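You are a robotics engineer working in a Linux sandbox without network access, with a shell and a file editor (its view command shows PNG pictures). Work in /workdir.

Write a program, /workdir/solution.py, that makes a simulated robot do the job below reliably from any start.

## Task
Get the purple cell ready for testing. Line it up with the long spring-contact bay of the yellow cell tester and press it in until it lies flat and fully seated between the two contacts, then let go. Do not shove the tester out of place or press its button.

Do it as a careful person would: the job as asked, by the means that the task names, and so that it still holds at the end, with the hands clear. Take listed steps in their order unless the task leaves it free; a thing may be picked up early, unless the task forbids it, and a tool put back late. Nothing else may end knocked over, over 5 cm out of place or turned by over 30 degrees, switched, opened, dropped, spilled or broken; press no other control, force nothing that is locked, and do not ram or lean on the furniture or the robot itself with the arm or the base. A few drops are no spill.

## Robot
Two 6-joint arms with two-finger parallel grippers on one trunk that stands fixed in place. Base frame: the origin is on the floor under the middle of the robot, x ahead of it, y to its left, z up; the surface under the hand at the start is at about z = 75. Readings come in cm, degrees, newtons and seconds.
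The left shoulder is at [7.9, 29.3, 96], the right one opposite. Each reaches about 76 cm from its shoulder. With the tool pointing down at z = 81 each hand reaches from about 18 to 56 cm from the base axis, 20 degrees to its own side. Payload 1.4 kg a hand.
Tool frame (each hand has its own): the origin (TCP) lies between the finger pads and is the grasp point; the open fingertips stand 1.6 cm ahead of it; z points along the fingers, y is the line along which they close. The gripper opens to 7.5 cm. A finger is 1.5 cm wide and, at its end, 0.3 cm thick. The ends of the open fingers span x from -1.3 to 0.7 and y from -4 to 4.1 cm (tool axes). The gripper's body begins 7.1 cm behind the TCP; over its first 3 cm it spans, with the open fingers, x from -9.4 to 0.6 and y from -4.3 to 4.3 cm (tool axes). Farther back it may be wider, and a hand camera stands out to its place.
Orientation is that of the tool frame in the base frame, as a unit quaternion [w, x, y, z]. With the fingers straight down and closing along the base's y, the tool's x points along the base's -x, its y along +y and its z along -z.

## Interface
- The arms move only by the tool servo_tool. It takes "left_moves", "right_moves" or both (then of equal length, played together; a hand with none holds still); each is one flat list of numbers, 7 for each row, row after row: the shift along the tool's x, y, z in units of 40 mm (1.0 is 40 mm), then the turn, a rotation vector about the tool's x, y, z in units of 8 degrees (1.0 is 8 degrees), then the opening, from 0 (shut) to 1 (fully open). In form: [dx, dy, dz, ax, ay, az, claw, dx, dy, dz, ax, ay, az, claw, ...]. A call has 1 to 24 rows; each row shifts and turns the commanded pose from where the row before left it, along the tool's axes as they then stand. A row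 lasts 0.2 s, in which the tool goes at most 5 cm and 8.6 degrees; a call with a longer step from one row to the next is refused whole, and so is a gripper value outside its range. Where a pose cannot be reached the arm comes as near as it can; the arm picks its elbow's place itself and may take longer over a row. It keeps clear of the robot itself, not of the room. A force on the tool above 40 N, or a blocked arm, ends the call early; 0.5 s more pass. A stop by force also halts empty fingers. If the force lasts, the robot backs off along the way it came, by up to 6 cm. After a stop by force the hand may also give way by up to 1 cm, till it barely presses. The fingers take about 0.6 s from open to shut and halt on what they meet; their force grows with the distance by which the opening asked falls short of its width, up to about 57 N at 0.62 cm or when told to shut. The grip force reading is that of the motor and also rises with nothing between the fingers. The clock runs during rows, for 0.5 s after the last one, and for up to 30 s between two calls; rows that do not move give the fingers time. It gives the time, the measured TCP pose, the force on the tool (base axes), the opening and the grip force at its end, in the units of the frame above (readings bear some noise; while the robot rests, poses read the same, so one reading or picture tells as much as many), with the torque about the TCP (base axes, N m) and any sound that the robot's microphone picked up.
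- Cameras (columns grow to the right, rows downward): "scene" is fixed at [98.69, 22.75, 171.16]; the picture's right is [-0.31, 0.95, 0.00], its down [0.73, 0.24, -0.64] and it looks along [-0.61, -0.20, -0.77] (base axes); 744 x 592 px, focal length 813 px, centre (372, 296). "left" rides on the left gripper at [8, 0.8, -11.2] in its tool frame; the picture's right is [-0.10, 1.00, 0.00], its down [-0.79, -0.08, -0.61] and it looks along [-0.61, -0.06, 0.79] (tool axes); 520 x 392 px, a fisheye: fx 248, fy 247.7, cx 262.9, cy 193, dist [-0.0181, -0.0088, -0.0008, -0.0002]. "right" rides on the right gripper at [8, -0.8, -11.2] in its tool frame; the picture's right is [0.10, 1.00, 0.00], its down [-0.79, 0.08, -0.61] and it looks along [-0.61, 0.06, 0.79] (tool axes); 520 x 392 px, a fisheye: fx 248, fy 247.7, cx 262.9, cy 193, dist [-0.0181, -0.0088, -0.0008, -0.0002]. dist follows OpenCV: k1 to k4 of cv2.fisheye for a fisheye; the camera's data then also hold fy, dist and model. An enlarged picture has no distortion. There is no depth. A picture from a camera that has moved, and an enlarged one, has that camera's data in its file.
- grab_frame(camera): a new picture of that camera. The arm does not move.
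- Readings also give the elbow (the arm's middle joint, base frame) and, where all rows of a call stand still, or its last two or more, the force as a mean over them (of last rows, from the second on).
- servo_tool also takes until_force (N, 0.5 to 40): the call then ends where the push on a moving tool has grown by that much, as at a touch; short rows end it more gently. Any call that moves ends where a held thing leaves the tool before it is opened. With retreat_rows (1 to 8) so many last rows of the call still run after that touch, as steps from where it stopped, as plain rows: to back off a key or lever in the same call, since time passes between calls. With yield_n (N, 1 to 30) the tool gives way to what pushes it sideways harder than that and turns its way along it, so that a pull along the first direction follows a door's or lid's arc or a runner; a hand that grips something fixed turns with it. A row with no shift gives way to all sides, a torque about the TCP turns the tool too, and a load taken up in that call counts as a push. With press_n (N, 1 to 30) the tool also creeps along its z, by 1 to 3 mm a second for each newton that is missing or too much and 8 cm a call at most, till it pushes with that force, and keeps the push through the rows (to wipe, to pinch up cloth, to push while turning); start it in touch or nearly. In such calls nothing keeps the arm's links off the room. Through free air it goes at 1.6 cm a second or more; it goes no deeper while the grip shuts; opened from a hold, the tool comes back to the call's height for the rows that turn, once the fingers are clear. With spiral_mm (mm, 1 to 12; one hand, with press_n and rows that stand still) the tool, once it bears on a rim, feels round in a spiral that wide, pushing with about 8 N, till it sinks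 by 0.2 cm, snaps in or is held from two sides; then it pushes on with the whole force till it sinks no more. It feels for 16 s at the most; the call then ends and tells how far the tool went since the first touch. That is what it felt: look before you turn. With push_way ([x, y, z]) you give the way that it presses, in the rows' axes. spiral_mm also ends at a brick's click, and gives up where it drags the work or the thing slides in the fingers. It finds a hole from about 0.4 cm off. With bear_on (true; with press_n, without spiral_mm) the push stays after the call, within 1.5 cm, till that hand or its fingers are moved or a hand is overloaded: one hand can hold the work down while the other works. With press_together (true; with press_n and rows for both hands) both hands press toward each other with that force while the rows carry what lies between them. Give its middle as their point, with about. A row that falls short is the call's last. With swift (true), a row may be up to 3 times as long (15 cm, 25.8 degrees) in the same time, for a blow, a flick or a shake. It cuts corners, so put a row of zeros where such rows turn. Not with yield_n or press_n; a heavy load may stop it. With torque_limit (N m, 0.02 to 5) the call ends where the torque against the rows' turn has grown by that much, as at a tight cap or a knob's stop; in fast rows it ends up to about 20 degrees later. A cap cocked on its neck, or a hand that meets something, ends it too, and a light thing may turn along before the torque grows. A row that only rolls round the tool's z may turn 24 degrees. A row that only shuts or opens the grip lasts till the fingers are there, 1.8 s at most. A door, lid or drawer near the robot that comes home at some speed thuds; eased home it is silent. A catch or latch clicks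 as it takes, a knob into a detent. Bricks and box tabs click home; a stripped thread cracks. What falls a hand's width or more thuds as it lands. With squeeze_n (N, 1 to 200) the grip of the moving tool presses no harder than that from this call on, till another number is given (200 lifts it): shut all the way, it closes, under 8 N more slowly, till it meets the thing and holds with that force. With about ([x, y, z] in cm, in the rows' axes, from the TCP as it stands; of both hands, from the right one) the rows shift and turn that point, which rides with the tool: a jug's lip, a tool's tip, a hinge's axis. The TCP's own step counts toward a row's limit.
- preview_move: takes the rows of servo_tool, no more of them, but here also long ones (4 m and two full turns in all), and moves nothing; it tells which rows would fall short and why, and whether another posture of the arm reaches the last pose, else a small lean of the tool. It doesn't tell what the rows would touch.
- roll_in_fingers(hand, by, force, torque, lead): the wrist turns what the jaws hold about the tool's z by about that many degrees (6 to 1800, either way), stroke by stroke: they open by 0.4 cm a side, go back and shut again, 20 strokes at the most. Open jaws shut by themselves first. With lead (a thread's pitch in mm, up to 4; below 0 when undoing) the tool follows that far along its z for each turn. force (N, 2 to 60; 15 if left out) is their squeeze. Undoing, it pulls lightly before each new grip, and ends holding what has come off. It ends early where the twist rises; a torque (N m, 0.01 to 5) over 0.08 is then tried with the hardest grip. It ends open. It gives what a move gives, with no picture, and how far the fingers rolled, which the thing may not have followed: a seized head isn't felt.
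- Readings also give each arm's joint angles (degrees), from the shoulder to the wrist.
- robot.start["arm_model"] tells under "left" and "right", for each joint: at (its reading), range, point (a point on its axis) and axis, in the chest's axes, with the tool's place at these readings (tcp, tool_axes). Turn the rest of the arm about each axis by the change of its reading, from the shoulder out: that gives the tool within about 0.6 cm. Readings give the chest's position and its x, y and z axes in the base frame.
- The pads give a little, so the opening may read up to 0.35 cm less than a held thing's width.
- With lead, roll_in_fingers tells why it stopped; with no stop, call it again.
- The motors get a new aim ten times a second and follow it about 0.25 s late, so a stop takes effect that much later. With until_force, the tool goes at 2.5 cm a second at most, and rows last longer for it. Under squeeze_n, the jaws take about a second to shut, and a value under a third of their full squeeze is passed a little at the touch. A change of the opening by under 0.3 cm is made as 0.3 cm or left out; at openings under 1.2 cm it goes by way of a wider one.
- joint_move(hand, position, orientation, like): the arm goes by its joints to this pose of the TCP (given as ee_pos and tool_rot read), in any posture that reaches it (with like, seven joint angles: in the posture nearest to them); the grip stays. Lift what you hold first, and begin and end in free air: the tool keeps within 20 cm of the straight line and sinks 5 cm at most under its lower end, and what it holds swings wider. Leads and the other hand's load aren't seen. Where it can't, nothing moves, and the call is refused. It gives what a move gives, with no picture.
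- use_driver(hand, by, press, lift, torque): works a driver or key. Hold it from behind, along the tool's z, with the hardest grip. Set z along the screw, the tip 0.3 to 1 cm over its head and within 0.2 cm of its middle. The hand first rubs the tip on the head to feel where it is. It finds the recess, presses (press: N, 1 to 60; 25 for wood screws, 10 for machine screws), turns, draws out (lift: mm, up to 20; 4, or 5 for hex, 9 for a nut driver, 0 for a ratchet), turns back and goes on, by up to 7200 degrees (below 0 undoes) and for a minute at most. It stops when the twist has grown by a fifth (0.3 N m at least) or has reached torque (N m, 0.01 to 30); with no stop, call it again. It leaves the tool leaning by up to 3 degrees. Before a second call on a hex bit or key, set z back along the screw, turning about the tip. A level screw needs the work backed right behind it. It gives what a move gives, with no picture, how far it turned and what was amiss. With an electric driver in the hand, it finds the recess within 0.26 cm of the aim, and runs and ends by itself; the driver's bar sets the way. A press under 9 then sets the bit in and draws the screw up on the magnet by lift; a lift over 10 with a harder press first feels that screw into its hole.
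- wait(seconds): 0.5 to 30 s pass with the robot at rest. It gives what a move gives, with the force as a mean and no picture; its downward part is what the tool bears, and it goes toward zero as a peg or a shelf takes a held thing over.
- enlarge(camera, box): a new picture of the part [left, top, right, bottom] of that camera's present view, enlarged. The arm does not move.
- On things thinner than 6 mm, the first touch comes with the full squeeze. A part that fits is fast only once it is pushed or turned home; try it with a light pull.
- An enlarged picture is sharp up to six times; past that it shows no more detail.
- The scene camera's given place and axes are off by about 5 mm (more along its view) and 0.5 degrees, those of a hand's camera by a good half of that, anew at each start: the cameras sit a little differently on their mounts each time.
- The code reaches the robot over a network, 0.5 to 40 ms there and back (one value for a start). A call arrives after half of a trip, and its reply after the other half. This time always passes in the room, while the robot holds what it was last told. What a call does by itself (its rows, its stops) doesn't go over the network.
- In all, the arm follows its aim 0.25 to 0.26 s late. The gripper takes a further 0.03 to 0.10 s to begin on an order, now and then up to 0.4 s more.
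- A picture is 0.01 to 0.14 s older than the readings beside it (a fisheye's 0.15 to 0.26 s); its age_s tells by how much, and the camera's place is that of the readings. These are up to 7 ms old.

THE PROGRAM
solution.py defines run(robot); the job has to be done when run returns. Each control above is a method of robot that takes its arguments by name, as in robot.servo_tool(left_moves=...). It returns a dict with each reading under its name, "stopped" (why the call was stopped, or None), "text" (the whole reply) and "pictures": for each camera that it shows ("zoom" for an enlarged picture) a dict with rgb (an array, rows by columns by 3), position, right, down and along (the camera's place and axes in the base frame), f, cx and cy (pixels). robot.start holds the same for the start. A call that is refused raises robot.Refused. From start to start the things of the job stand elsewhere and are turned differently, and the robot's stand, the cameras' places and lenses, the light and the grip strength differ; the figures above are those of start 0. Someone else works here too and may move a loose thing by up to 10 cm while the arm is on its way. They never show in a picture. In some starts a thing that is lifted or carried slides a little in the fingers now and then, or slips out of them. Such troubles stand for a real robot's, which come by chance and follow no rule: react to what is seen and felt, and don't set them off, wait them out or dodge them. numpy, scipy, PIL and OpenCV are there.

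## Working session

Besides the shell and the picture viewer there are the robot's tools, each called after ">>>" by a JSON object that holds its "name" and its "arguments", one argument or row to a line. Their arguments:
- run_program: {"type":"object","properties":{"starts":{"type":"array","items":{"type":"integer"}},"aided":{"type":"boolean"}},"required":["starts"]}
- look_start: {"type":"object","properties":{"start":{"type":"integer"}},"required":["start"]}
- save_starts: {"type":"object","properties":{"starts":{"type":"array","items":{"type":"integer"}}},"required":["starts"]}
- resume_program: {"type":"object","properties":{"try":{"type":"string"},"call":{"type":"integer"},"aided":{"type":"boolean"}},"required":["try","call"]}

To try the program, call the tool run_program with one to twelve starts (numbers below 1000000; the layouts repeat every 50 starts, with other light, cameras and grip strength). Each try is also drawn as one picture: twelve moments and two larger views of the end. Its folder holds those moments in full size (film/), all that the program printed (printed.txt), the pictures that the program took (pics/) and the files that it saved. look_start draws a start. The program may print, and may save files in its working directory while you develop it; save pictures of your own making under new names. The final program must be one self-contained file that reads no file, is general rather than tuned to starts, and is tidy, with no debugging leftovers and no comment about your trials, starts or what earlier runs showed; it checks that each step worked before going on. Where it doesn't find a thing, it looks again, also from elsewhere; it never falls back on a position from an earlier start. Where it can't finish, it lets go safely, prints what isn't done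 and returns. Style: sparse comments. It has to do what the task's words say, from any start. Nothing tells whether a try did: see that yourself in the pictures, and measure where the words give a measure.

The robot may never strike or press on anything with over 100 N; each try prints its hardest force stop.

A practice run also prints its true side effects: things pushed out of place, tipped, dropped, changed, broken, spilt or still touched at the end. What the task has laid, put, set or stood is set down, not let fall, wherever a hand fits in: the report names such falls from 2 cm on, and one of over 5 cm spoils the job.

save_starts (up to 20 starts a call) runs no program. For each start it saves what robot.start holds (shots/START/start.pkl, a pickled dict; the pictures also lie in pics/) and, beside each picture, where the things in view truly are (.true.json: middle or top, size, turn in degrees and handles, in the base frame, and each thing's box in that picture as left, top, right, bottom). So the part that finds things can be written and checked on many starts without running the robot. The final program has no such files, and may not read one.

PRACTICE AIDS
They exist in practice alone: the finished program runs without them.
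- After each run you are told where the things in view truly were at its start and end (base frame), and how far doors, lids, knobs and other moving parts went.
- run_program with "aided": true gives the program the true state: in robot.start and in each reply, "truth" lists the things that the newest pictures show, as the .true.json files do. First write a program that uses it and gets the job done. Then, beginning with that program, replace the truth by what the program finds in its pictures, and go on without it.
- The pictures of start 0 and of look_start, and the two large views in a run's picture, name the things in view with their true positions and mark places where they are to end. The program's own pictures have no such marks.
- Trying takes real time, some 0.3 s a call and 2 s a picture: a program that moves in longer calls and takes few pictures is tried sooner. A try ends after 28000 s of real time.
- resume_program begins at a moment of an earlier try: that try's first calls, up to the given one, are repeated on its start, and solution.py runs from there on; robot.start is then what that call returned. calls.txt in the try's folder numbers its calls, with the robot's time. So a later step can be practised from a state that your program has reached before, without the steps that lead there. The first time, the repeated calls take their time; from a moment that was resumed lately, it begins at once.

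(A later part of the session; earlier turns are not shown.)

```bash
cd /workdir && cat src/e_job.py
```

```text
# ---------------------------------------------------------------- planning

class Grip:
    """A way to hold the cell: with the hand's camera over the plus end (side 1) or the minus end (-1)."""

    def __init__(self, hand, side, pitch, roll=0, cost=0):
        self.hand, self.side, self.pitch, self.roll, self.cost = hand, side, pitch, roll, cost

    def on(self, cell):
        R = facing(self.side * cell.axis, self.roll, self.pitch)
        return pose(R, cell.middle - R @ self.hand.pinch)

    def leaning_to(self, cell, most, spare=1.0):
        """This grip with the least roll that reaches the cell, or None."""
        outward = self.hand.chain.outward(pose(p=cell.middle))
        way = 1 if facing(self.side * cell.axis, 10)[:3, 2] @ outward > 0 else -1
        for roll in way * np.arange(0, most + 1, 4):
            grip = Grip(self.hand, self.side, self.pitch, roll, self.cost + abs(roll))
            if self.hand.chain.at_ease(grip.on(cell), spare):
                return grip
        return None


def possible_grips(hands, cell, pitches, most_roll, spare=1.0):
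    """Grips that reach the cell, the best first."""
    grips = [Grip(hand, side, pitch, cost=0.6 * abs(pitch - pitches[0])).leaning_to(cell, most_roll, spare)
             for hand in hands for side in (1, -1) for pitch in pitches]
    return sorted((grip for grip in grips if grip), key=lambda grip: grip.cost)


def best_grip(grips, goal, most_roll):
    """Of these grips, the one that brings the cell to the goal with the least leaning in all."""
    best, least = None, np.inf
    for grip in grips:
        there = grip.leaning_to(goal, most_roll) if grip.cost < least else None
        if there and grip.cost + 0.5 * abs(there.roll) < least:
            best, least = grip, grip.cost + 0.5 * abs(there.roll)
    return best


# ---------------------------------------------------------------- the job

class SightingError:
    """Odds of the errors in the held cell's sighted place, lengthwise and in height.

    The two go together, as the error lies mostly along the line of sight. Where the cell comes to
    rest on a contact or a post, its true height is known, and it tips toward the end that is free.
    """

    def __init__(self, side):
        self.x, self.z = np.meshgrid(np.arange(-45, 46) / 100, np.arange(-20, 21) / 50)
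        self.odds = self.bell((self.z + 0.03) / 0.11) * self.bell((side * self.x - 0.8 * self.z - 0.02) / 0.05)

    @staticmethod
    def bell(deviation):
        return (1 + deviation ** 2 / 3) ** -2

    def rested(self, sighted, slope, tipping):
        off = sighted[0] - self.x
        end = sighted[2] - self.z + np.sign(off) * CELL_HALF * slope
        self.odds *= 0.1 + self.bell((end - np.interp(np.abs(off), (0.14, 0.24), ON_EDGE)) / 0.06)
        self.odds *= np.interp(np.abs(off), (0.03, 0.08), (0.1, 1))
        self.odds *= 1.2 + np.tanh(np.sign(off) * tipping / 0.02)

    def likeliest(self):
        odds = gaussian_filter1d(self.odds, 4, axis=1)
        best = odds.sum(0).argmax()
        return np.array([self.x[0, best], 0, np.average(self.z[:, best], weights=odds[:, best])])


class Job:
    def __init__(self, robot):
        self.robot = robot
        self.hands = [Hand(robot, "left"), Hand(robot, "right")]
        self.scene = Camera(robot, "scene")
        self.tester = self.cell = self.taken_from = None
        self.sureness, self.floor, self.attempts_held = 0.0, TABLE, 0
        self.setbacks = (Trouble, robot.Refused, ValueError, cv2.error)

    @property
    def bay(self):
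        return Rod(apply(self.tester, [SEAT_X, 0, SEAT]), self.tester[:3, 0])

    @property
    def mouth(self):
        return Rod(self.bay.middle + 1.5 * UP, self.bay.axis)

    def over_tester(self, point, margin=0.0):
        x, y, _ = apply(inverse(self.tester), point)
        return abs(x) < 3.8 + margin and abs(y - 2.55) < 4.05 + margin

    def in_bay(self):
        """Whether the cell lies between the contacts, the right way round."""
        rod = self.cell.seen_from(inverse(self.tester))
        x, y, z = rod.middle
        return (abs(x - SEAT_X) < 0.3 and abs(y) < 0.5 and rod.axis[0] > 0 and abs(rod.axis[1]) < 0.15
                and z + CELL_HALF * abs(rod.axis[2]) < ENTERED + 0.33)

    def seated(self):
        rod = self.cell.seen_from(inverse(self.tester))
        _, y, z = rod.middle
        return self.in_bay() and abs(y) < 0.2 and z + CELL_HALF * abs(rod.axis[2]) < SEAT + 0.25

    # ------------------------------------------------------------ finding

    def note_cell(self, view, rod):
        """Take this as the cell, its axis toward the plus end; earlier views count if it has kept its place."""
        last = self.cell
        if last and abs(rod.axis @ last.axis) > 0.9 and np.linalg.norm(rod.middle - last.middle) < 4:
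            rod = rod.toward(last.axis)
        else:
            self.sureness = 0.0
        sureness = 0.7 * self.sureness + plus_ahead(view, rod)
        self.cell, self.sureness = rod.toward(sureness * rod.axis), abs(sureness)
        log('cell', self.cell.middle, self.cell.axis, round(self.sureness, 1))

    def spot_tester(self, camera, whole):
        for guess in yellow_spots(whole):
            tester = find_tester(camera.look((apply(guess, [0, 2.5, DECK]), 8)), guess, 180)
            if tester is not None:
                eye = whole.place[:3, 3]
                origin = eye + (tester[:3, 3] - eye) * (eye[2] - TABLE) / (eye[2] - tester[2, 3])
                self.tester = pose(turn_onto(tester[:3, 2], UP) @ tester[:3, :3], origin)
                log('tester', self.tester[:3, 3], self.tester[:3, 0])
                return True
        return False

    def spot_cell(self, camera, whole):
        for _, guess in lying_cells(whole, TABLE + CELL_R):
            view = camera.look((guess.middle, 5))
            rod = loose_cell(view, TABLE + CELL_R)
            if rod is not None:
                ends = view.pixels(apply(inverse(view.place), rod.middle + np.outer([-2, 2], rod.axis)))
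                a, b = view.on_level(ends, TABLE + SEAT + 0.3)
                if not self.over_tester((a + b) / 2):
                    a, b = view.on_level(ends, TABLE + CELL_R)
                self.note_cell(view, rod)
                self.cell = Rod((a + b) / 2, b - a).toward(self.cell.axis)
                return True
        return False

    def park(self, hand):
        place = hand.chain.points[0] * [1, 1.15, 0] + [19, 0, TABLE + 23]
        if not hand.held and np.linalg.norm(hand.tool[:3, 3] - place) > 3:
            hand.rise(14)
            hand.jump(pose(facing([-1, 0]), place))

    def outlooks(self):
        """Cameras to look with: that of the scene, then the hands' from several places."""
        yield self.scene
        for hand in self.hands:
            if hand.held:
                yield hand.camera
            self.park(hand)
        yield self.scene
        for hand in () if any(hand.held for hand in self.hands) else self.hands:
            foot = hand.chain.points[0] * [1, 1, 0]
            for angle in (40, 15, 65):
                outward = turn(-np.sign(foot[1]) * np.radians(angle) * UP)[:, 0]
                hand.jump(pose(facing(np.cross(UP, outward)), foot + 38 * outward + (TABLE + 15) * UP))
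                hand.send([], rest=3)
                yield hand.camera
            self.park(hand)

    def survey(self, need_cell):
        need_tester = True
        for camera in self.outlooks():
            whole = camera.look_round()
            need_tester = need_tester and not self.spot_tester(camera, whole)
            need_cell = need_cell and (need_tester or not self.spot_cell(camera, whole))
            if not need_tester and not need_cell:
                return
        raise Trouble(f"the {'tester' if need_tester else 'cell'} is not to be seen")

    def see_tester(self, hand):
        """Find the tester from close by; the picture also shows what the hand holds."""
        held = [(apply(hand.tool, hand.held.middle), 3.2)] if hand.held else []
        for radius, turns in ((5.5, 0), (10, 180)):
            view = hand.camera.look((apply(self.tester, [0, 1.8, 2]), radius), *held)
            tester = find_tester(view, self.tester, turns)
            if tester is not None:
                self.tester = tester
                return view
        raise Trouble("the tester is not where it was")

    def see_on_tester(self, hand):
        """The tester and the cell on it, from one picture. Between the contacts the cell has few ways to lie."""
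        last = self.cell.seen_from(inverse(self.tester))
        view = self.see_tester(hand)
        self.cell = last.seen_from(self.tester)
        rod, share = expected_cell(view, self.cell, np.cross(UP, self.cell.axis), (2, 2, 2, 0.5, 0.3))
        x, y, z = apply(inverse(self.tester), rod.middle)
        log('  free', np.array([x, y, z]), rod.seen_from(inverse(self.tester)).axis, round(share, 2))
        share -= 0.08
        for z, slope in ((SEAT, 0), (ENTERED, 0), (ENTERED, 0.22), (ENTERED, -0.22)) if np.hypot(x, y) < 1.5 else ():
            guess = Rod([SEAT_X, 0, z], [1, 0, slope]).seen_from(self.tester)
            between, agreeing = expected_cell(view, guess, self.tester[:3, 1], (0.03, 0.2, 0.2, 0.05, 0.05), False)
            if agreeing > share:
                rod, share = between, agreeing
        if share < 0.35:
            raise Trouble("the cell is not where it was")
        self.note_cell(view, rod)
        log('on tester', self.cell.seen_from(inverse(self.tester)).middle, self.cell.seen_from(inverse(self.tester)).axis, round(share, 2), TRUE())

    def see_loose(self, hand, radius):
        if self.over_tester(self.cell.middle, 1):
            return self.see_on_tester(hand)
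        for radius in (radius, 14):
            view = hand.camera.look((self.cell.middle, radius))
            for _, guess in lying_cells(view, self.cell.middle[2])[:1] if radius > 10 else ():
                view = hand.camera.look((guess.middle, 6))
            rod = loose_cell(view, self.cell.middle[2])
            if rod is not None:
                return self.note_cell(view, rod)
        raise Trouble("the cell is not where it was")

    def see_held(self, hand, view=None):
        """Find the cell in the fingers anew, for it may have slid.

        Its ends show best against the table, so in a picture of the tester its place lengthwise is kept.
        """
        if not hand.holds():
            raise Trouble("the cell is not in the fingers")
        tool, last, rod, share = hand.tool, hand.held, None, 0.0
        if view is not None:
            guess = Rod(last.middle + last.axis * ((hand.gauged - last.middle) @ last.axis), last.axis)
            rod, share = expected_cell(view, guess.seen_from(tool), tool[:3, 1], (0.015, 0.1, 0.4, 0.03, 0.15))
        if share < 0.3:
            view = view or hand.camera.look((apply(tool, last.middle), 4))
            anew, agreeing = expected_cell(view, last.seen_from(tool), tool[:3, 1], (0.6, 0.25, 0.6, 0.04, 0.15))
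            if agreeing > share + 0.1:
                rod, share, hand.gauged = anew, agreeing, apply(inverse(tool), anew.middle)
        if share < 0.2 or np.linalg.norm(rod.middle - apply(tool, hand.pinch)) > 3:
            raise Trouble("the cell is not to be seen in the fingers")
        hand.held = rod.seen_from(inverse(tool))
        log('  held', hand.held.middle, hand.held.axis, round(share, 2), hand.width)
        return rod

    # ------------------------------------------------------------ picking up

    def plan(self):
        """A grip, and where to lay the cell for a new grip if none takes it straight to the bay."""
        most_roll = 36 if self.over_tester(self.cell.middle) else 12
        grips = possible_grips(self.hands, self.cell, PITCHES, most_roll)
        grip = best_grip(grips, self.mouth, 40)
        if grip:
            return grip, None
        grips = grips or possible_grips(self.hands, self.cell, (0, -10, 10, -20, 20, -28), max(most_roll, 24), 0.5)
        for hand in self.hands:
            self.park(hand)
        bearers = [hand for hand in self.hands if possible_grips([hand], self.mouth, PITCHES[:2], 40)]
        for place in bare_places(self.scene.look_round(), self.cell) if grips else ():
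            near = [hand for hand in bearers if 25 < np.linalg.norm((place - hand.chain.points[0])[:2]) < 49]
            for angle in (0, 180, 60, -60, 120, -120) if near else ():
                there = Rod(place, turn(np.radians(angle) * UP) @ self.bay.axis)
                if best_grip(possible_grips(near, there, PITCHES[:2], 0, 2.0), self.mouth, 40):
                    grip = best_grip(grips[:8], there, 8)
                    if grip:
                        return grip, there
        raise Trouble("no hand can bring the cell to the bay")

    def approach(self, grip):
        """Bring the open fingers over the cell, wherever it has got to; False if this grip does not reach it there."""
        hand, chain = grip.hand, grip.hand.chain
        for other in self.hands:
            if other is not hand:
                self.park(other)
        hand.opening = 3.0
        T, close = grip.on(self.cell), False
        hand.rise(9)
        hand.travel(chain.above(T, 10), chain.above(T, 7))
        for _ in range(8):
            self.see_loose(hand, 4.5 if close else 7)
            change, T = gap(T, grip.on(self.cell)), grip.on(self.cell)
            if not chain.at_ease(T, 0.25):
                return False
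            if np.linalg.norm(change[:2]) > (1.5 if close else 3.5) or np.linalg.norm(change[3:]) > 0.3:
                hand.rise(6)
                hand.travel(chain.above(T, 7))
                close = False
            elif close:
                return True
            else:
                hand.glide(shifted(T, 2.8 * UP), pace=1.5)
                close = True
        raise Trouble("the cell does not keep its place")

    def touch_down(self, hand, point, goal):
        """Lower till the tool comes to rest on something, keeping a point of it over the goal."""
        stalls = 0
        for _ in range(14):
            before = apply(hand.tool, point)
            hand.nudge(point, (goal - before) * [1, 1, 0] - 0.4 * UP)
            log('  down', apply(hand.tool, point) - goal, np.degrees(hand.lead()), hand.bearing())
            stalls = stalls + 1 if before[2] - apply(hand.tool, point)[2] < 0.1 else 0
            if stalls > 1 and hand.bearing() > 2.8 or stalls > 2:
                return hand.ease()
        raise Trouble("the fingers met nothing")

    def pick(self, grip):
        hand = grip.hand
        for _ in range(3):
            cell = self.cell
            R = turn_onto(unit(cell.axis * [1, 1, 0]), cell.axis) @ grip.on(cell)[:3, :3]
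            hand.steer(hand.pinch, cell.middle + 1.7 * UP, R, (0.2, 0.4))
            hand.send([], rest=1)
            self.see_loose(hand, 4)
            change = np.linalg.norm(self.cell.middle - cell.middle)
            if change > 2 or self.cell.axis @ cell.axis < 0.95:
                raise Trouble("the cell has moved")
            if change < 0.5:
                break
        cell = self.cell
        hand.steer(hand.pinch, cell.middle + 0.7 * UP, R, (0.2, 0.3), 3)
        height = apply(inverse(self.tester), cell.middle)[2] if self.over_tester(cell.middle) else CELL_R
        if height > RAIL:
            hand.open(2.4)
            hand.steer(hand.pinch, cell.middle + max(0.2, 2.5 - height) * UP, R, (0.12, 0.15))
        else:
            self.taken_from = cell if height == CELL_R else self.taken_from
            self.touch_down(hand, hand.pinch, cell.middle)
            if abs(grip.roll) > 5:
                hand.open(2.0)
                self.touch_down(hand, hand.pinch, cell.middle)
        width = hand.opening
        hand.shut()
        log('shut', hand.width, apply(hand.tool, hand.pinch) - cell.middle, TRUE())
        hand.held, self.attempts_held = Rod(hand.pinch, R.T @ cell.axis), 0
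        self.floor = apply(hand.tool, hand.pinch)[2] - height
        self.floor = self.see_held(hand).middle[2] - height
        middle = hand.held.middle
        if height < RAIL:
            depth = (CELL_R - (width / 2 + 0.3) * abs(R[2, 1]) - 0.4 * abs(R[2, 0])) / abs(R[2, 2])
            hand.tips = np.array([hand.tips[0], middle[1], middle[2] + depth])
        self.lift(hand)
        self.see_held(hand)

    def lift(self, hand):
        """Raise the held cell just high enough to clear the tester, so that it cannot fall far."""
        middle = hand.held.middle
        start = apply(hand.tool, middle)
        if start[2] < self.floor + CARRY - 1.6:
            hand.nudge(middle, 1.2 * UP)
        hand.steer(middle, np.r_[start[:2], self.floor + CARRY - 0.2], None, (1.0, 0.45), 3)
        hand.send([], rest=1)

    def carry(self, hand, goal, most_roll):
        """Bring the held cell level above the goal; gives the grip that it then has."""
        side = np.sign(hand.held.axis[0])
        pitch = np.degrees(np.arcsin(side * hand.held.axis[2]))
        grip = Grip(hand, side, pitch)
        grip = grip.leaning_to(goal, most_roll) or grip.leaning_to(goal, most_roll, 0.4)
        if grip is None:
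            raise Trouble("the cell cannot be brought there with this grip")
        log('carry', side, grip.roll, pitch, TRUE())
        R = grip.on(goal)[:3, :3]
        hand.travel(pose(R, np.r_[goal.middle[:2], self.floor + CARRY] - R @ hand.held.middle), pace=2.0)
        return grip

    def let_go(self, hand):
        self.cell, hand.held = hand.held.seen_from(hand.tool), None
        hand.open(2.1)
        start = apply(hand.tool, hand.tips)
        if self.over_tester(self.cell.middle):
            self.draw_out(hand)
        else:
            hand.nudge(hand.tips, -0.9 * hand.tool[:3, 2])
        hand.nudge(hand.tips, start - 1.9 * hand.tool[:3, 2] - apply(hand.tool, hand.tips))
        hand.open(3.5)

    def draw_out(self, hand):
        """A fingertip caught between the cell and a rail would lift the tester; leaning further frees it."""
        def height():
            self.see_tester(hand)
            return apply(inverse(self.tester) @ hand.tool, hand.tips)[2]

        for _ in range(3):
            start, before = apply(hand.tool, hand.tips), height()
            hand.steer(hand.tips, start - hand.tool[:3, 2], None, (0.45, 0.4), 3)
            gain = height() - before
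            log('drawn', round(before, 2), round(gain, 2), apply(hand.tool, hand.tips) - start, TRUE())
            if gain > 0.2:
                return
            hand.steer(hand.tips, start, None, (0.15, 0.15), 3)
            lower = -np.sign(hand.tool[2, 1])
            tip, R = hand.tips + [0, 1.2 * lower, -0.2], hand.tool[:3, :3] @ turn([np.radians(11) * lower, 0, 0])
            hand.glide(pose(R, apply(hand.aim, tip) - R @ tip), pace=1.0)

    def set_down(self, hand, place):
        self.carry(hand, place, 20)
        self.see_held(hand)
        hand.steer(hand.held.middle, np.r_[place.middle[:2], self.floor + 2.4], None, (0.5, 0.5), 3)
        self.touch_down(hand, hand.held.middle, place.middle)
        self.let_go(hand)

    # ------------------------------------------------------------ putting in

    def insert(self, hand):
        """Lower the cell between the contacts, watching it and the tester in the same picture, and let go."""
        low = ENTERED + 0.008 * abs(self.carry(hand, self.mouth, 44).roll)
        error = SightingError(np.sign(hand.held.axis[0]))
        step, stalls, low_shifts, z, free_slope = None, 0, 0, 0.0, 0.0
        for _ in range(80):
            cell = self.see_held(hand, self.see_tester(hand))
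            middle, axes, last_z = hand.held.middle, self.tester[:3, :3], z
            sighted = apply(inverse(self.tester), cell.middle) - [SEAT_X, 0, 0]
            x, y, z = sighted - error.likeliest()
            twist = turn_vector(turn_onto(cell.axis, self.bay.axis))
            skew, slope = np.degrees(np.linalg.norm(twist)), cell.axis @ axes[:, 2]
            stalls = stalls + 1 if step == "sink" and last_z - z < 0.1 else 0
            free_slope = free_slope if step == "sink" else slope
            resting = step == "sink" and abs(slope) > 0.075 or stalls > 1 and hand.bearing() > 2.5 or stalls > 2
            limit = max(low, ENTERED + 0.2) if resting or stalls else low
            deep = z < limit and z + CELL_HALF * abs(slope) < low + 0.28
            astray = abs(x) > (0.09 if low_shifts > 1 and z > 2.8 else 0.3) or abs(y) > 0.45
            log('at', sighted, np.degrees(twist @ axes), 'lead', np.degrees(hand.lead()), hand.bearing(), TRUE(), step)
            if np.hypot(x, y) > 3.5 or skew > 20:
                step = "carry"
                self.lift(hand)
                self.carry(hand, self.mouth, 44)
            elif deep and step != "raise" and not astray:
                hand.ease()
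                return self.let_go(hand)
            elif z < 3.5 and resting or z < CLEAR and (astray or step == "raise"):
                step, low_shifts = "raise", 0
                if resting:
                    error.rested(sighted, slope, slope - free_slope)
                    log('blocked', sighted, slope, error.likeliest())
                if hand.bearing() > 0:
                    hand.ease()
                hand.nudge(middle, axes @ [0, 0, max(3.6 - z, 0.5)], joints=PLANE, rest=2)
            elif z > 3.95 or z > CLEAR and (abs(x) > 0.35 or abs(y) > 0.5 or skew > 2.5):
                step, height = "near", max(3.6, z - 0.8) if np.hypot(x, y) < 0.8 and skew < 8 else max(z, 4.0)
                hand.nudge(middle, axes @ [-x, -y, height - z], twist, rest=2)
            elif (abs(x) > 0.05 or abs(y) > 0.25) and z > 2.85 and low_shifts < 2 and hand.bearing() < 2.5:
                step, low_shifts = "shift", low_shifts + (z < CLEAR)
                hand.nudge(middle, axes @ [-x, -y, 0], twist * UP, WRIST, rest=2)
            else:
                step = "sink"
                hand.nudge(middle, axes @ [0, -y, -np.clip(z - 2.7, 0.3, 0.6)], joints=PLANE, rest=2)
        raise Trouble("the cell would not line up with the bay")

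    def press(self, hand, force):
        """Press on the cell, nearer its higher end, with the tips of the nearly shut fingers astride its back."""
        R, astride = hand.tool[:3, :3], hand.tips + [0, 0, 0.5]
        slope = self.cell.axis @ self.tester[:3, 2]
        goal = self.cell.middle + np.clip(8 * slope, -1, 1) * self.cell.axis
        hand.steer(astride, goal - 0.8 * R[:, 2], R, (0.15, 0.3))
        hand.open(0.9)
        hand.steer(astride, goal - 0.5 * R[:, 2], R, (0.12, 0.35))
        log('astride', (apply(hand.tool, astride) - goal) @ self.tester[:3, :3], hand.width, TRUE())
        hand.nudge(astride, goal - apply(hand.tool, astride) - 0.3 * UP)
        log('touch', (apply(hand.tool, astride) - goal) @ self.tester[:3, :3], np.degrees(hand.lead()), hand.bearing(), TRUE())
        hand.push(astride, force)
        log('pushed', (apply(hand.tool, astride) - goal) @ self.tester[:3, :3], np.degrees(hand.lead()), hand.bearing(), hand.width, TRUE())
        hand.ease()
        start = apply(hand.tool, astride)
        for rise in (0.9, 1.8):
            hand.nudge(astride, start + rise * unit(UP - R[:, 2]) - apply(hand.tool, astride))
        hand.open(3.5)

    def seat(self, hand):
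        """With the hand upright, whose camera then sees the cell's height best, press till the cell lies flat."""
        side = np.sign(hand.tool[:3, 0] @ self.bay.axis)
        grips = (Grip(hand, side, pitch).leaning_to(self.mouth, 44, 0.7) for pitch in (0, 6, -6, 12, -12, 18))
        grip = next((grip for grip in grips if grip), None)
        if grip is None:
            raise Trouble("the cell is out of reach")
        hand.glide(shifted(grip.on(self.mouth), 1.6 * UP), pace=1.0)
        for force in (13, 19, 27, None):
            self.see_on_tester(hand)
            if self.seated():
                return
            if not self.in_bay():
                raise Trouble("the cell does not lie between the contacts")
            if force:
                self.press(hand, force)
        raise Trouble("the cell does not go all the way in")

    # ------------------------------------------------------------ the whole

    def holder(self):
        return next((hand for hand in self.hands if hand.held), None)

    def attempt(self):
        """Whether the cell is seated; it is not if it was only laid elsewhere."""
        hand = self.holder()
        if hand and self.attempts_held > 1 and self.taken_from:
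            self.set_down(hand, self.taken_from)
            return False
        self.attempts_held += 1
        self.survey(need_cell=hand is None)
        if hand is None:
            for _ in range(4):
                grip, place = self.plan()
                log('plan', grip.hand.name, grip.side, grip.roll, grip.pitch, place and (place.middle, place.axis))
                if self.approach(grip):
                    break
            else:
                raise Trouble("the cell is out of reach")
            hand = grip.hand
            if not self.in_bay():
                self.pick(grip)
            if hand.held and place:
                self.set_down(hand, place)
                return False
        if hand.held:
            self.insert(hand)
        self.seat(hand)
        return True

    def withdraw(self):
        """Bring the hands up into free air; a held cell only as high as it is carried."""
        for hand in self.hands:
            if hand.held and hand.holds():
                self.lift(hand)
                continue
            hand.held = None
            if hand.opening < 2 and hand.width > 0.95:
                hand.open(2.4)
            hand.rise(14)
            if hand.lost:
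                hand.jump(hand.tool)

    def give_up(self):
        """Lay a held cell down, where it was taken from or else right here, and clear the hands."""
        hand = self.holder()
        for step in (lambda: self.set_down(hand, self.taken_from or self.cell),
                     lambda: self.touch_down(hand, hand.pinch, apply(hand.tool, hand.pinch)),
                     lambda: self.let_go(hand), self.withdraw):
            try:
                if self.holder() or step == self.withdraw:
                    step()
            except self.setbacks:
                continue

    def run(self):
        problem = None
        for _ in range(12):
            try:
                self.withdraw()
                if self.attempt():
                    self.withdraw()
                    print("The cell is seated in the tester.")
                    return
            except self.setbacks as trouble:
                problem = trouble
                log('TROUBLE', trouble, TRUE())
                log(__import__('traceback').format_exc()) if not isinstance(trouble, Trouble) else 0
        self.give_up()
        print(f"Not done: the cell is not seated, because {problem}.")


def run(robot):
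    Job(robot).run()
```

```bash
cd /workdir && cat src/a_geom.py src/c_arm.py src/d_hand.py src/z_dev.py
```

```text
"""Seat the purple cell in the bay of the yellow tester, plus end to the plus contact.

Lengths are in cm. The tester's frame has its origin on the table under the middle of the
bay, x toward the plus post and y toward the label.
"""
import cv2
import numpy as np
from scipy.ndimage import gaussian_filter1d
from scipy.optimize import least_squares
from scipy.spatial.transform import Rotation

UP = np.array([0.0, 0.0, 1.0])
TABLE = 75.0
DECK, RAIL, POST = 1.2, 1.64, 2.5
CELL_R, CELL_HALF, CELL_ROUND = 0.70, 2.435, 0.08
SEAT, SEAT_X, ENTERED = 1.9, -0.065, 2.47
ON_EDGE = (2.98, 3.14)  # heights of the cell's axis where an end rests on a contact or on a post
CLEAR, CARRY = 3.2, 4.9
PITCHES = (-6, 0, -12, 6, 12)  # a hand that leans toward its camera sees the held cell best
ALL, PLANE, WRIST = (0, 1, 2, 3, 4, 5), (1, 2, 3), (3, 4, 5)


class Trouble(Exception):
    """A step did not work out."""


# ---------------------------------------------------------------- geometry

def unit(v):
    return v / np.maximum(np.linalg.norm(v, axis=-1, keepdims=True), 1e-9)


def turn(vector):
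    return cv2.Rodrigues(np.asarray(vector, float))[0]


def turn_vector(R):
    return Rotation.from_matrix(R).as_rotvec()


def turn_onto(a, b):
    n = np.cross(a, b)
    return turn(unit(n) * np.arctan2(np.linalg.norm(n), a @ b))


def pose(R=np.eye(3), p=(0, 0, 0)):
    T = np.eye(4)
    T[:3, :3], T[:3, 3] = R, p
    return T


def inverse(T):
    return pose(T[:3, :3].T, -T[:3, :3].T @ T[:3, 3])


def apply(T, points):
    return np.asarray(points, float) @ T[:3, :3].T + T[:3, 3]


def shifted(T, by):
    return pose(T[:3, :3], T[:3, 3] + by)


def gap(A, B):
    """Shift and rotation vector from pose A to pose B."""
    return np.r_[B[:3, 3] - A[:3, 3], turn_vector(B[:3, :3] @ A[:3, :3].T)]


def moved(T, twist):
    return pose(turn(twist[3:]) @ T[:3, :3], T[:3, 3] + twist[:3])


def facing(axis, roll=0.0, pitch=0.0):
    """Tool pointing down with its x along the level axis, then rolled about that and pitched."""
    x = unit(np.array([axis[0], axis[1], 0.0]))
    R = np.column_stack([x, np.cross(-UP, x), -UP])
    return R @ turn([np.radians(roll), 0, 0]) @ turn([0, np.radians(pitch), 0])


# ---------------------------------------------------------------- the arms

class Chain:
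    """Kinematics of one arm."""

    def __init__(self, start, name):
        model = start["arm_model"][name]
        chest = pose(np.array(start["chest axes"]).T, start["chest position"])
        self.used = [i for i, axis in enumerate(model["axis"]) if np.linalg.norm(axis) > 0.5]
        self.home = np.radians(model["at"])[self.used]
        self.limits = np.radians(model["range"])[self.used]
        self.limits[2, 0] = np.radians(38)  # a straighter elbow follows its aim poorly
        self.points = apply(chest, model["point"])[self.used]
        self.axes = unit(np.array(model["axis"])[self.used] @ chest[:3, :3].T)
        self.tool = chest @ pose(Rotation.from_matrix(np.array(model["tool_axes"]).T).as_matrix(), model["tcp"])

    def forward(self, q):
        """The tool's pose and the Jacobian."""
        T, points, axes = np.eye(4), [], []
        for point, axis, angle in zip(self.points, self.axes, q - self.home):
            points.append(apply(T, point))
            axes.append(T[:3, :3] @ axis)
            R = turn(axis * angle)
            T = T @ pose(R, point - R @ point)
        T, axes = T @ self.tool, np.array(axes)
        return T, np.vstack([np.cross(axes, T[:3, 3] - np.array(points)).T, axes.T])

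    def solve(self, target, q=None):
        """Joint angles for a pose, or None."""
        if q is None:
            q = self.home.copy()
            q[5] = 0
            for joint in (0, 5):
                T = self.forward(q)[0]
                a, b = (self.outward(T), self.outward(target)) if joint == 0 else (T[:3, 0], target[:3, 0])
                way = self.forward(q)[1][5, joint]
                q[joint] += np.sign(way) * np.arctan2(np.cross(a, b)[2], a[:2] @ b[:2])
            q = np.clip(q, *self.limits.T)
        weights, last = np.array([1, 1, 1, 20, 20, 20]), np.inf
        for count in range(40):
            T, J = self.forward(q)
            miss, J = weights * gap(T, target), weights[:, None] * J
            size = np.linalg.norm(miss)
            if size < 0.01 or count > 5 and size > 0.97 * last:
                return q if size < 0.01 else None
            step = np.linalg.solve(J.T @ J + 0.3 * np.eye(6), J.T @ miss)
            q, last = np.clip(q + step * min(1, 0.5 / np.abs(step).max()), *self.limits.T), size
        return None

    def outward(self, T):
        return unit((T[:3, 3] - self.points[0]) * [1, 1, 0])

    def above(self, T, height):
        """A pose higher up and a little nearer, where the arm is stretched no more."""
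        return shifted(T, height * (UP - 0.3 * self.outward(T)))

    def at_ease(self, T, spare=1.0):
        """Whether the pose is reached with room to spare for corrections."""
        q = self.solve(shifted(T, spare * (1.5 * self.outward(T) + 1.5 * UP)))
        margin = spare * np.radians([6, 6, 4, 6, 6, 8])
        return q is not None and bool(np.all((q > self.limits[:, 0] + margin) & (q < self.limits[:, 1] - margin)))

    def route(self, start, q, goal):
        """Poses from start to goal as the joints would go, but changing height evenly and never overstretched."""
        last = self.solve(goal)
        if last is None:
            raise Trouble("a pose is out of reach")
        way = []
        for share in np.linspace(0, 1, int(np.degrees(np.abs(last - q).max()) / 10) + 2)[1:-1]:
            angles = q + share * (last - q)
            T = self.forward(angles)[0]
            T[2, 3] = start[2, 3] + share * (goal[2, 3] - start[2, 3])
            for _ in range(10):
                if self.solve(shifted(T, 0.5 * self.outward(T)), angles) is not None:
                    break
                T = shifted(T, -0.5 * self.outward(T))
            way.append(T)
        return [*way, goal]


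class Camera:
    def __init__(self, robot, name, carrier=lambda: np.eye(4)):
        self.robot, self.name, self.carrier = robot, name, carrier
        self.picture = robot.start["pictures"][name]
        self.mount = inverse(carrier()) @ camera_pose(self.picture)
        self.size = np.array(self.picture["rgb"].shape[1::-1])

    def enlarge(self, low, high):
        low = np.clip(low, 0, self.size - 30)
        box = [int(v) for v in (*low, *np.clip(high, low + 30, self.size))]
        return View(self.robot.enlarge(camera=self.name, box=box)["pictures"]["zoom"])

    def look(self, *balls):
        """An enlarged picture of balls, each a centre in the base frame and a radius."""
        rims = []
        for centre, radius in balls:
            centre = apply(inverse(self.carrier() @ self.mount), centre)
            right = unit(np.cross([0, 1, 0], centre))
            down = np.cross(unit(centre), right)
            rims.extend(raw_pixels(self.picture, centre + radius * np.array([right, -right, down, -down])))
        return self.enlarge(np.min(rims, 0), np.max(rims, 0))

    def look_round(self):
        return self.enlarge(0 * self.size, self.size)


class Hand:
    """One arm with its gripper and camera. aim is the commanded pose, which the soft arm trails."""

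    STIFFNESS = np.array([80, 80, 80, 10, 10, 10]) * 100.0
    DRAG = {1: (-0.9, 0.6), 4: (-0.2, 0.2)}
    RELIEF = np.array([1, 0.6, 0, 0, 0.5, 0.5])

    def __init__(self, robot, name):
        self.robot, self.name = robot, name
        self.chain = Chain(robot.start, name)
        self.reading = robot.start
        self.aim, self.opening = self.tool, 7.5
        self.camera = Camera(robot, name, lambda: self.tool)
        self.tips = np.array([-0.3, 0.0, 1.7])
        self.held = self.gauged = None
        self.lost = False

    @property
    def tool(self):
        w, x, y, z = self.reading[self.name + "_tool_rot"]
        return pose(Rotation.from_quat([x, y, z, w]).as_matrix(), self.reading[self.name + "_ee_pos"])

    @property
    def joints(self):
        return np.radians(self.reading[self.name + "_joint angles"])[self.chain.used]

    @property
    def width(self):
        return self.reading[self.name + "_opening"]

    @property
    def pinch(self):
        return self.tips - [0, 0, 0.65]

    def holds(self):
        return self.opening == 0 and 0.95 < self.width < 1.75

    def send(self, poses, rest=1, **options):
        """Command these poses one after the other, then some rows of rest."""
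        claw, rows = float(np.clip(self.opening / 7.5, 0, 1)), []
        for T in poses:
            g = gap(self.aim, T)
            count = int(np.ceil(max(np.linalg.norm(g[:3]) / 3, np.degrees(np.linalg.norm(g[3:])) / 7.5, 0.1)))
            for i in range(count):
                R = moved(self.aim, g * i / count)[:3, :3]
                rows.append([*(g[:3] @ R / 4 / count), *(np.degrees(g[3:] @ R) / 8 / count), claw])
            self.aim = T
        rows += [[0, 0, 0, 0, 0, 0, claw]] * rest
        for i in range(0, len(rows), 24):
            moves = {self.name + "_moves": [float(v) for row in rows[i:i + 24] for v in row]}
            self.reading = self.robot.servo_tool(**moves, **options)
            reason = self.reading["stopped"] or ("out of reach" if "out of reach" in self.reading["text"] else None)
            if reason and "left the tool" in reason and not self.held:
                self.aim = self.tool
                return
            if reason:
                self.aim, self.lost = self.tool, True
                raise Trouble(f"the {self.name} arm did not finish a move ({reason})")

    def glide(self, *poses, pace=2.5):
        """Along these poses, starting and ending gently so that the arm doesn't swing."""
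        path = [self.aim, *poses]
        gaps = [gap(a, b) for a, b in zip(path, poses)]
        ends = np.cumsum([0] + [max(np.linalg.norm(g[:3]) / pace, np.degrees(np.linalg.norm(g[3:])) / 7, 1e-6)
                                for g in gaps])
        legs = int(ends[-1] / 11) + 1
        shares = (1 - np.cos(np.linspace(0, np.pi, int(1.6 * ends[-1] / legs) + 4)[1:])) / 2
        for leg in range(legs):
            marks = np.interp((leg + shares) * ends[-1] / legs, ends, range(len(ends)))
            pieces = np.minimum(marks.astype(int), len(gaps) - 1)
            self.send([moved(path[i], gaps[i] * (mark - i)) for i, mark in zip(pieces, marks)], 3 * (leg == legs - 1))

    def open(self, width):
        self.opening = width
        self.send([], rest=3)

    def shut(self):
        self.opening = 0
        self.send([], rest=5, squeeze_n=25)

    def jump(self, T):
        """Through free air by the joints; this also makes the aim known anew."""
        x, y, z, w = Rotation.from_matrix(T[:3, :3]).as_quat()
        self.reading = self.robot.joint_move(hand=self.name, position=[float(v) for v in T[:3, 3]],
                                             orientation=[float(w), float(x), float(y), float(z)])
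        self.aim, self.lost = T, False

    def travel(self, T, *then, pace=2.5):
        q = self.chain.solve(self.aim, self.joints)
        self.glide(*self.chain.route(self.aim, self.joints if q is None else q, T), *then, pace=pace)

    def rise(self, height):
        """Up till the tool is this high over the table, straight at first."""
        way = TABLE + height - self.tool[2, 3]
        if way > 1:
            first = shifted(self.aim, min(way, 1.5) * UP)
            try:
                self.glide(first, self.chain.above(first, max(way - 1.5, 0)))
            except Trouble:
                self.jump(self.chain.above(shifted(self.tool, -2 * self.chain.outward(self.tool)), way))

    def lead(self):
        """How far each joint's aim is ahead of the joint."""
        return np.linalg.solve(self.chain.forward(self.joints)[1], gap(self.tool, self.aim))

    def offset(self, T, angles):
        """The pose T changed as the tool would be by these turns of the joints."""
        q = self.joints
        return moved(T, gap(self.chain.forward(q)[0], self.chain.forward(q + angles)[0]))

    def jacobian(self, point):
        T, J = self.chain.forward(self.joints)
        return np.vstack([J[:3] + np.cross(J[3:].T, T[:3, :3] @ point).T, J[3:]])

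    def nudge(self, point, shift, twist=np.zeros(3), joints=ALL, rest=1):
        """A small move of a point of the tool by these joints; the tool may roll about its x axis.

        The big joints move by jerks, so the shoulder is left out of very small moves, and joints that are
        left out are relieved so that they don't creep.
        """
        weights, used = np.eye(6), np.isin(range(6), joints)
        weights[3:, 3:] = np.diag([1, 5, 5]) @ self.tool[:3, :3].T
        if joints == WRIST:
            weights[2, 2] = 0.05
        J, wanted, lead = weights @ self.jacobian(point), weights @ np.r_[shift, twist], self.lead()
        damping = np.diag(np.where(used, [1, 1, 12, 1, 1, 0.3], 1e9))
        change = np.linalg.solve(J.T @ J + damping, J.T @ wanted)
        if abs(change[1]) < np.radians(0.15):
            damping[1, 1] = 1e9
            change = np.linalg.solve(J.T @ J + damping, J.T @ wanted)
        slack = np.where(used, 0, self.RELIEF * (np.radians([0, -0.15, 0, 0, 0, 0]) - lead))
        for joint, (back, forth) in self.DRAG.items():
            if change[joint] > np.radians(0.08):
                slack[joint] = max(0, np.radians(forth) - lead[joint])
            elif change[joint] < -np.radians(0.08):
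                slack[joint] = min(0, np.radians(back) - lead[joint])
        count = int(np.linalg.norm(shift) / 0.45) + 1
        self.send([self.offset(self.aim, slack + change * (i + 1) / count) for i in range(count)], rest=rest)

    def steer(self, point, goal, R=None, within=(0.15, 0.35), tries=5):
        """Nudge a point of the tool to a goal, within a level and an upright tolerance."""
        for _ in range(tries):
            miss = goal - apply(self.tool, point)
            twist = np.zeros(3) if R is None else turn_vector(R @ self.tool[:3, :3].T)
            if abs(miss[2]) < within[1]:
                miss[2] = 0
            if np.linalg.norm(miss) < within[0] and np.linalg.norm(twist) < np.radians(2.5):
                return
            self.nudge(point, miss, twist)

    def bearing(self):
        """The upward force on the tool, in newtons."""
        return self.reading.get(self.name + "_mean force", self.reading[self.name + "_ft_force"])[2]

    def push(self, point, force):
        """Bear straight down with this force. Each joint is aimed by its own give, so that the tool doesn't skid."""
        give = self.jacobian(point)[:3].T @ (-force * UP) / self.STIFFNESS
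        count = int(force / 2) + 1
        self.send([self.offset(self.aim, give * (i + 1) / count) for i in range(count)], rest=3)

    def ease(self):
        """Stop bearing on anything, without moving."""
        lead = self.lead()
        count = int(np.linalg.norm(gap(self.tool, self.aim)[:3]) / 0.8) + 1
        self.send([self.offset(self.tool, lead * (1 - (i + 1) / count)) for i in range(count)])


# ---- development hooks
np.set_printoptions(precision=2, suppress=True, linewidth=220)
OFFSET = np.zeros(3)
STATE = {}
_LOG = []
def log(*a):
    _LOG.append(' '.join(str(x) for x in a))
    open('log.txt', 'a').write(f"[{STATE.get('n', 0)}] " + _LOG[-1] + '\n')
HANDS = {}
_init = Hand.__init__
def _new(s, r, n): _init(s, r, n); HANDS[n] = s
Hand.__init__ = _new
class Spy:
    def __init__(s, r):
        s._r = r; s.start = r.start; s.Refused = r.Refused; s.note(r.start); STATE['n'] = 0
        if not all(k in (r.start.get('pictures') or {}) for k in ('left', 'right', 'scene')):
            s.start = dict(r.start); s.start['pictures'] = {}
            for k in ('left', 'right', 'scene'):
                o = r.grab_frame(camera=k); s.start['pictures'][k] = o['pictures'][k]; s.note(o)
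    def note(s, o):
        for t in o.get('truth') or []:
            if t['name'] == 'lithium cell' and (('cell' not in STATE and abs(t['centre'][2] - 75.7) < .06) or 'cell' in STATE and s.mine(t, o)):
                STATE['cell'] = t
            if t['name'] == 'tester bay': STATE['bay'] = t
    def mine(s, t, o):
        others = [u for u in o['truth'] if u['name'] in ('remote control', 'cell tray')]
        STATE.setdefault('others', {}).update({u['name']: u['centre'] for u in others})
        b = np.array(STATE['bay']['top'][:2]) if 'bay' in STATE else np.array([50, 4])
        if 'b0' not in STATE: STATE['b0'] = b
        return all(np.linalg.norm(np.array(t['centre'][:2]) - STATE['b0'] - d) > 1.5 for d in ([-9.5, -26.3], [-26.9, -46]))
    def __getattr__(s, k):
        f = getattr(s._r, k)
        def call(**a):
            STATE['n'] += 1
            o = f(**a); s.note(o)
            if k in ('servo_tool', 'joint_move'):
                n = a.get('hand') or ('left' if 'left_moves' in a else 'right'); h = HANDS.get(n)
                if h is not None:
                    old = h.reading; h.reading = o; g = gap(h.tool, h.aim)
                    open('trace.txt', 'a').write(f"[{STATE['n']}] {n[0]} t {o['t']} aim {h.aim[:3,3]} gap {g[:3]} {np.degrees(g[3:])} q {np.degrees(h.joints)} F {o[n + '_ft_force']} w {h.width} {o.get('heard') or ''} {TRUE()}\n"); h.reading = old
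            if o.get('stopped'): log('STOPPED', o['stopped'], o.get('heard'))
            return o
        return call
def TRUE():
    if 'cell' not in STATE or 'bay' not in STATE: return ''
    c, b = STATE['cell'], STATE['bay']
    d = (np.array(c['centre']) - [*b['top'][:2], 75]) @ turn(UP * np.radians(b['yaw']))
    return f"TRUE {d} yaw {c['yaw']} bay {b['top'][:2]} {b['yaw']} top {b['top'][2]}"
DEBUG = {}
def POL(view, rod, groove, text):
    s = 0
    if 'cell' in STATE:
        a = np.radians(STATE['cell']['yaw']); s = np.sign(rod.axis @ [np.cos(a), np.sin(a), 0])
        import pickle
        if s * (groove + text) < 0.7:
            pickle.dump(dict(rgb=view.rgb, f=view.f, centre=view.centre, place=view.place, middle=rod.middle, axis=rod.axis, sign=s), open(f"pol_{STATE['n']:03d}.pkl", 'wb'))
    log(f'  POL {"true" if s else "raw"} groove {(s or 1) * groove:.2f} text {(s or 1) * text:.2f}')
_run = run
def run(robot):
    import traceback
    try:
        _run(Spy(robot))
    except Exception:
        log(traceback.format_exc()); print(traceback.format_exc()[-600:])
    print(TRUE())
import builtins
def print(*a): builtins.print(' '.join(map(str, a))[:110])
```

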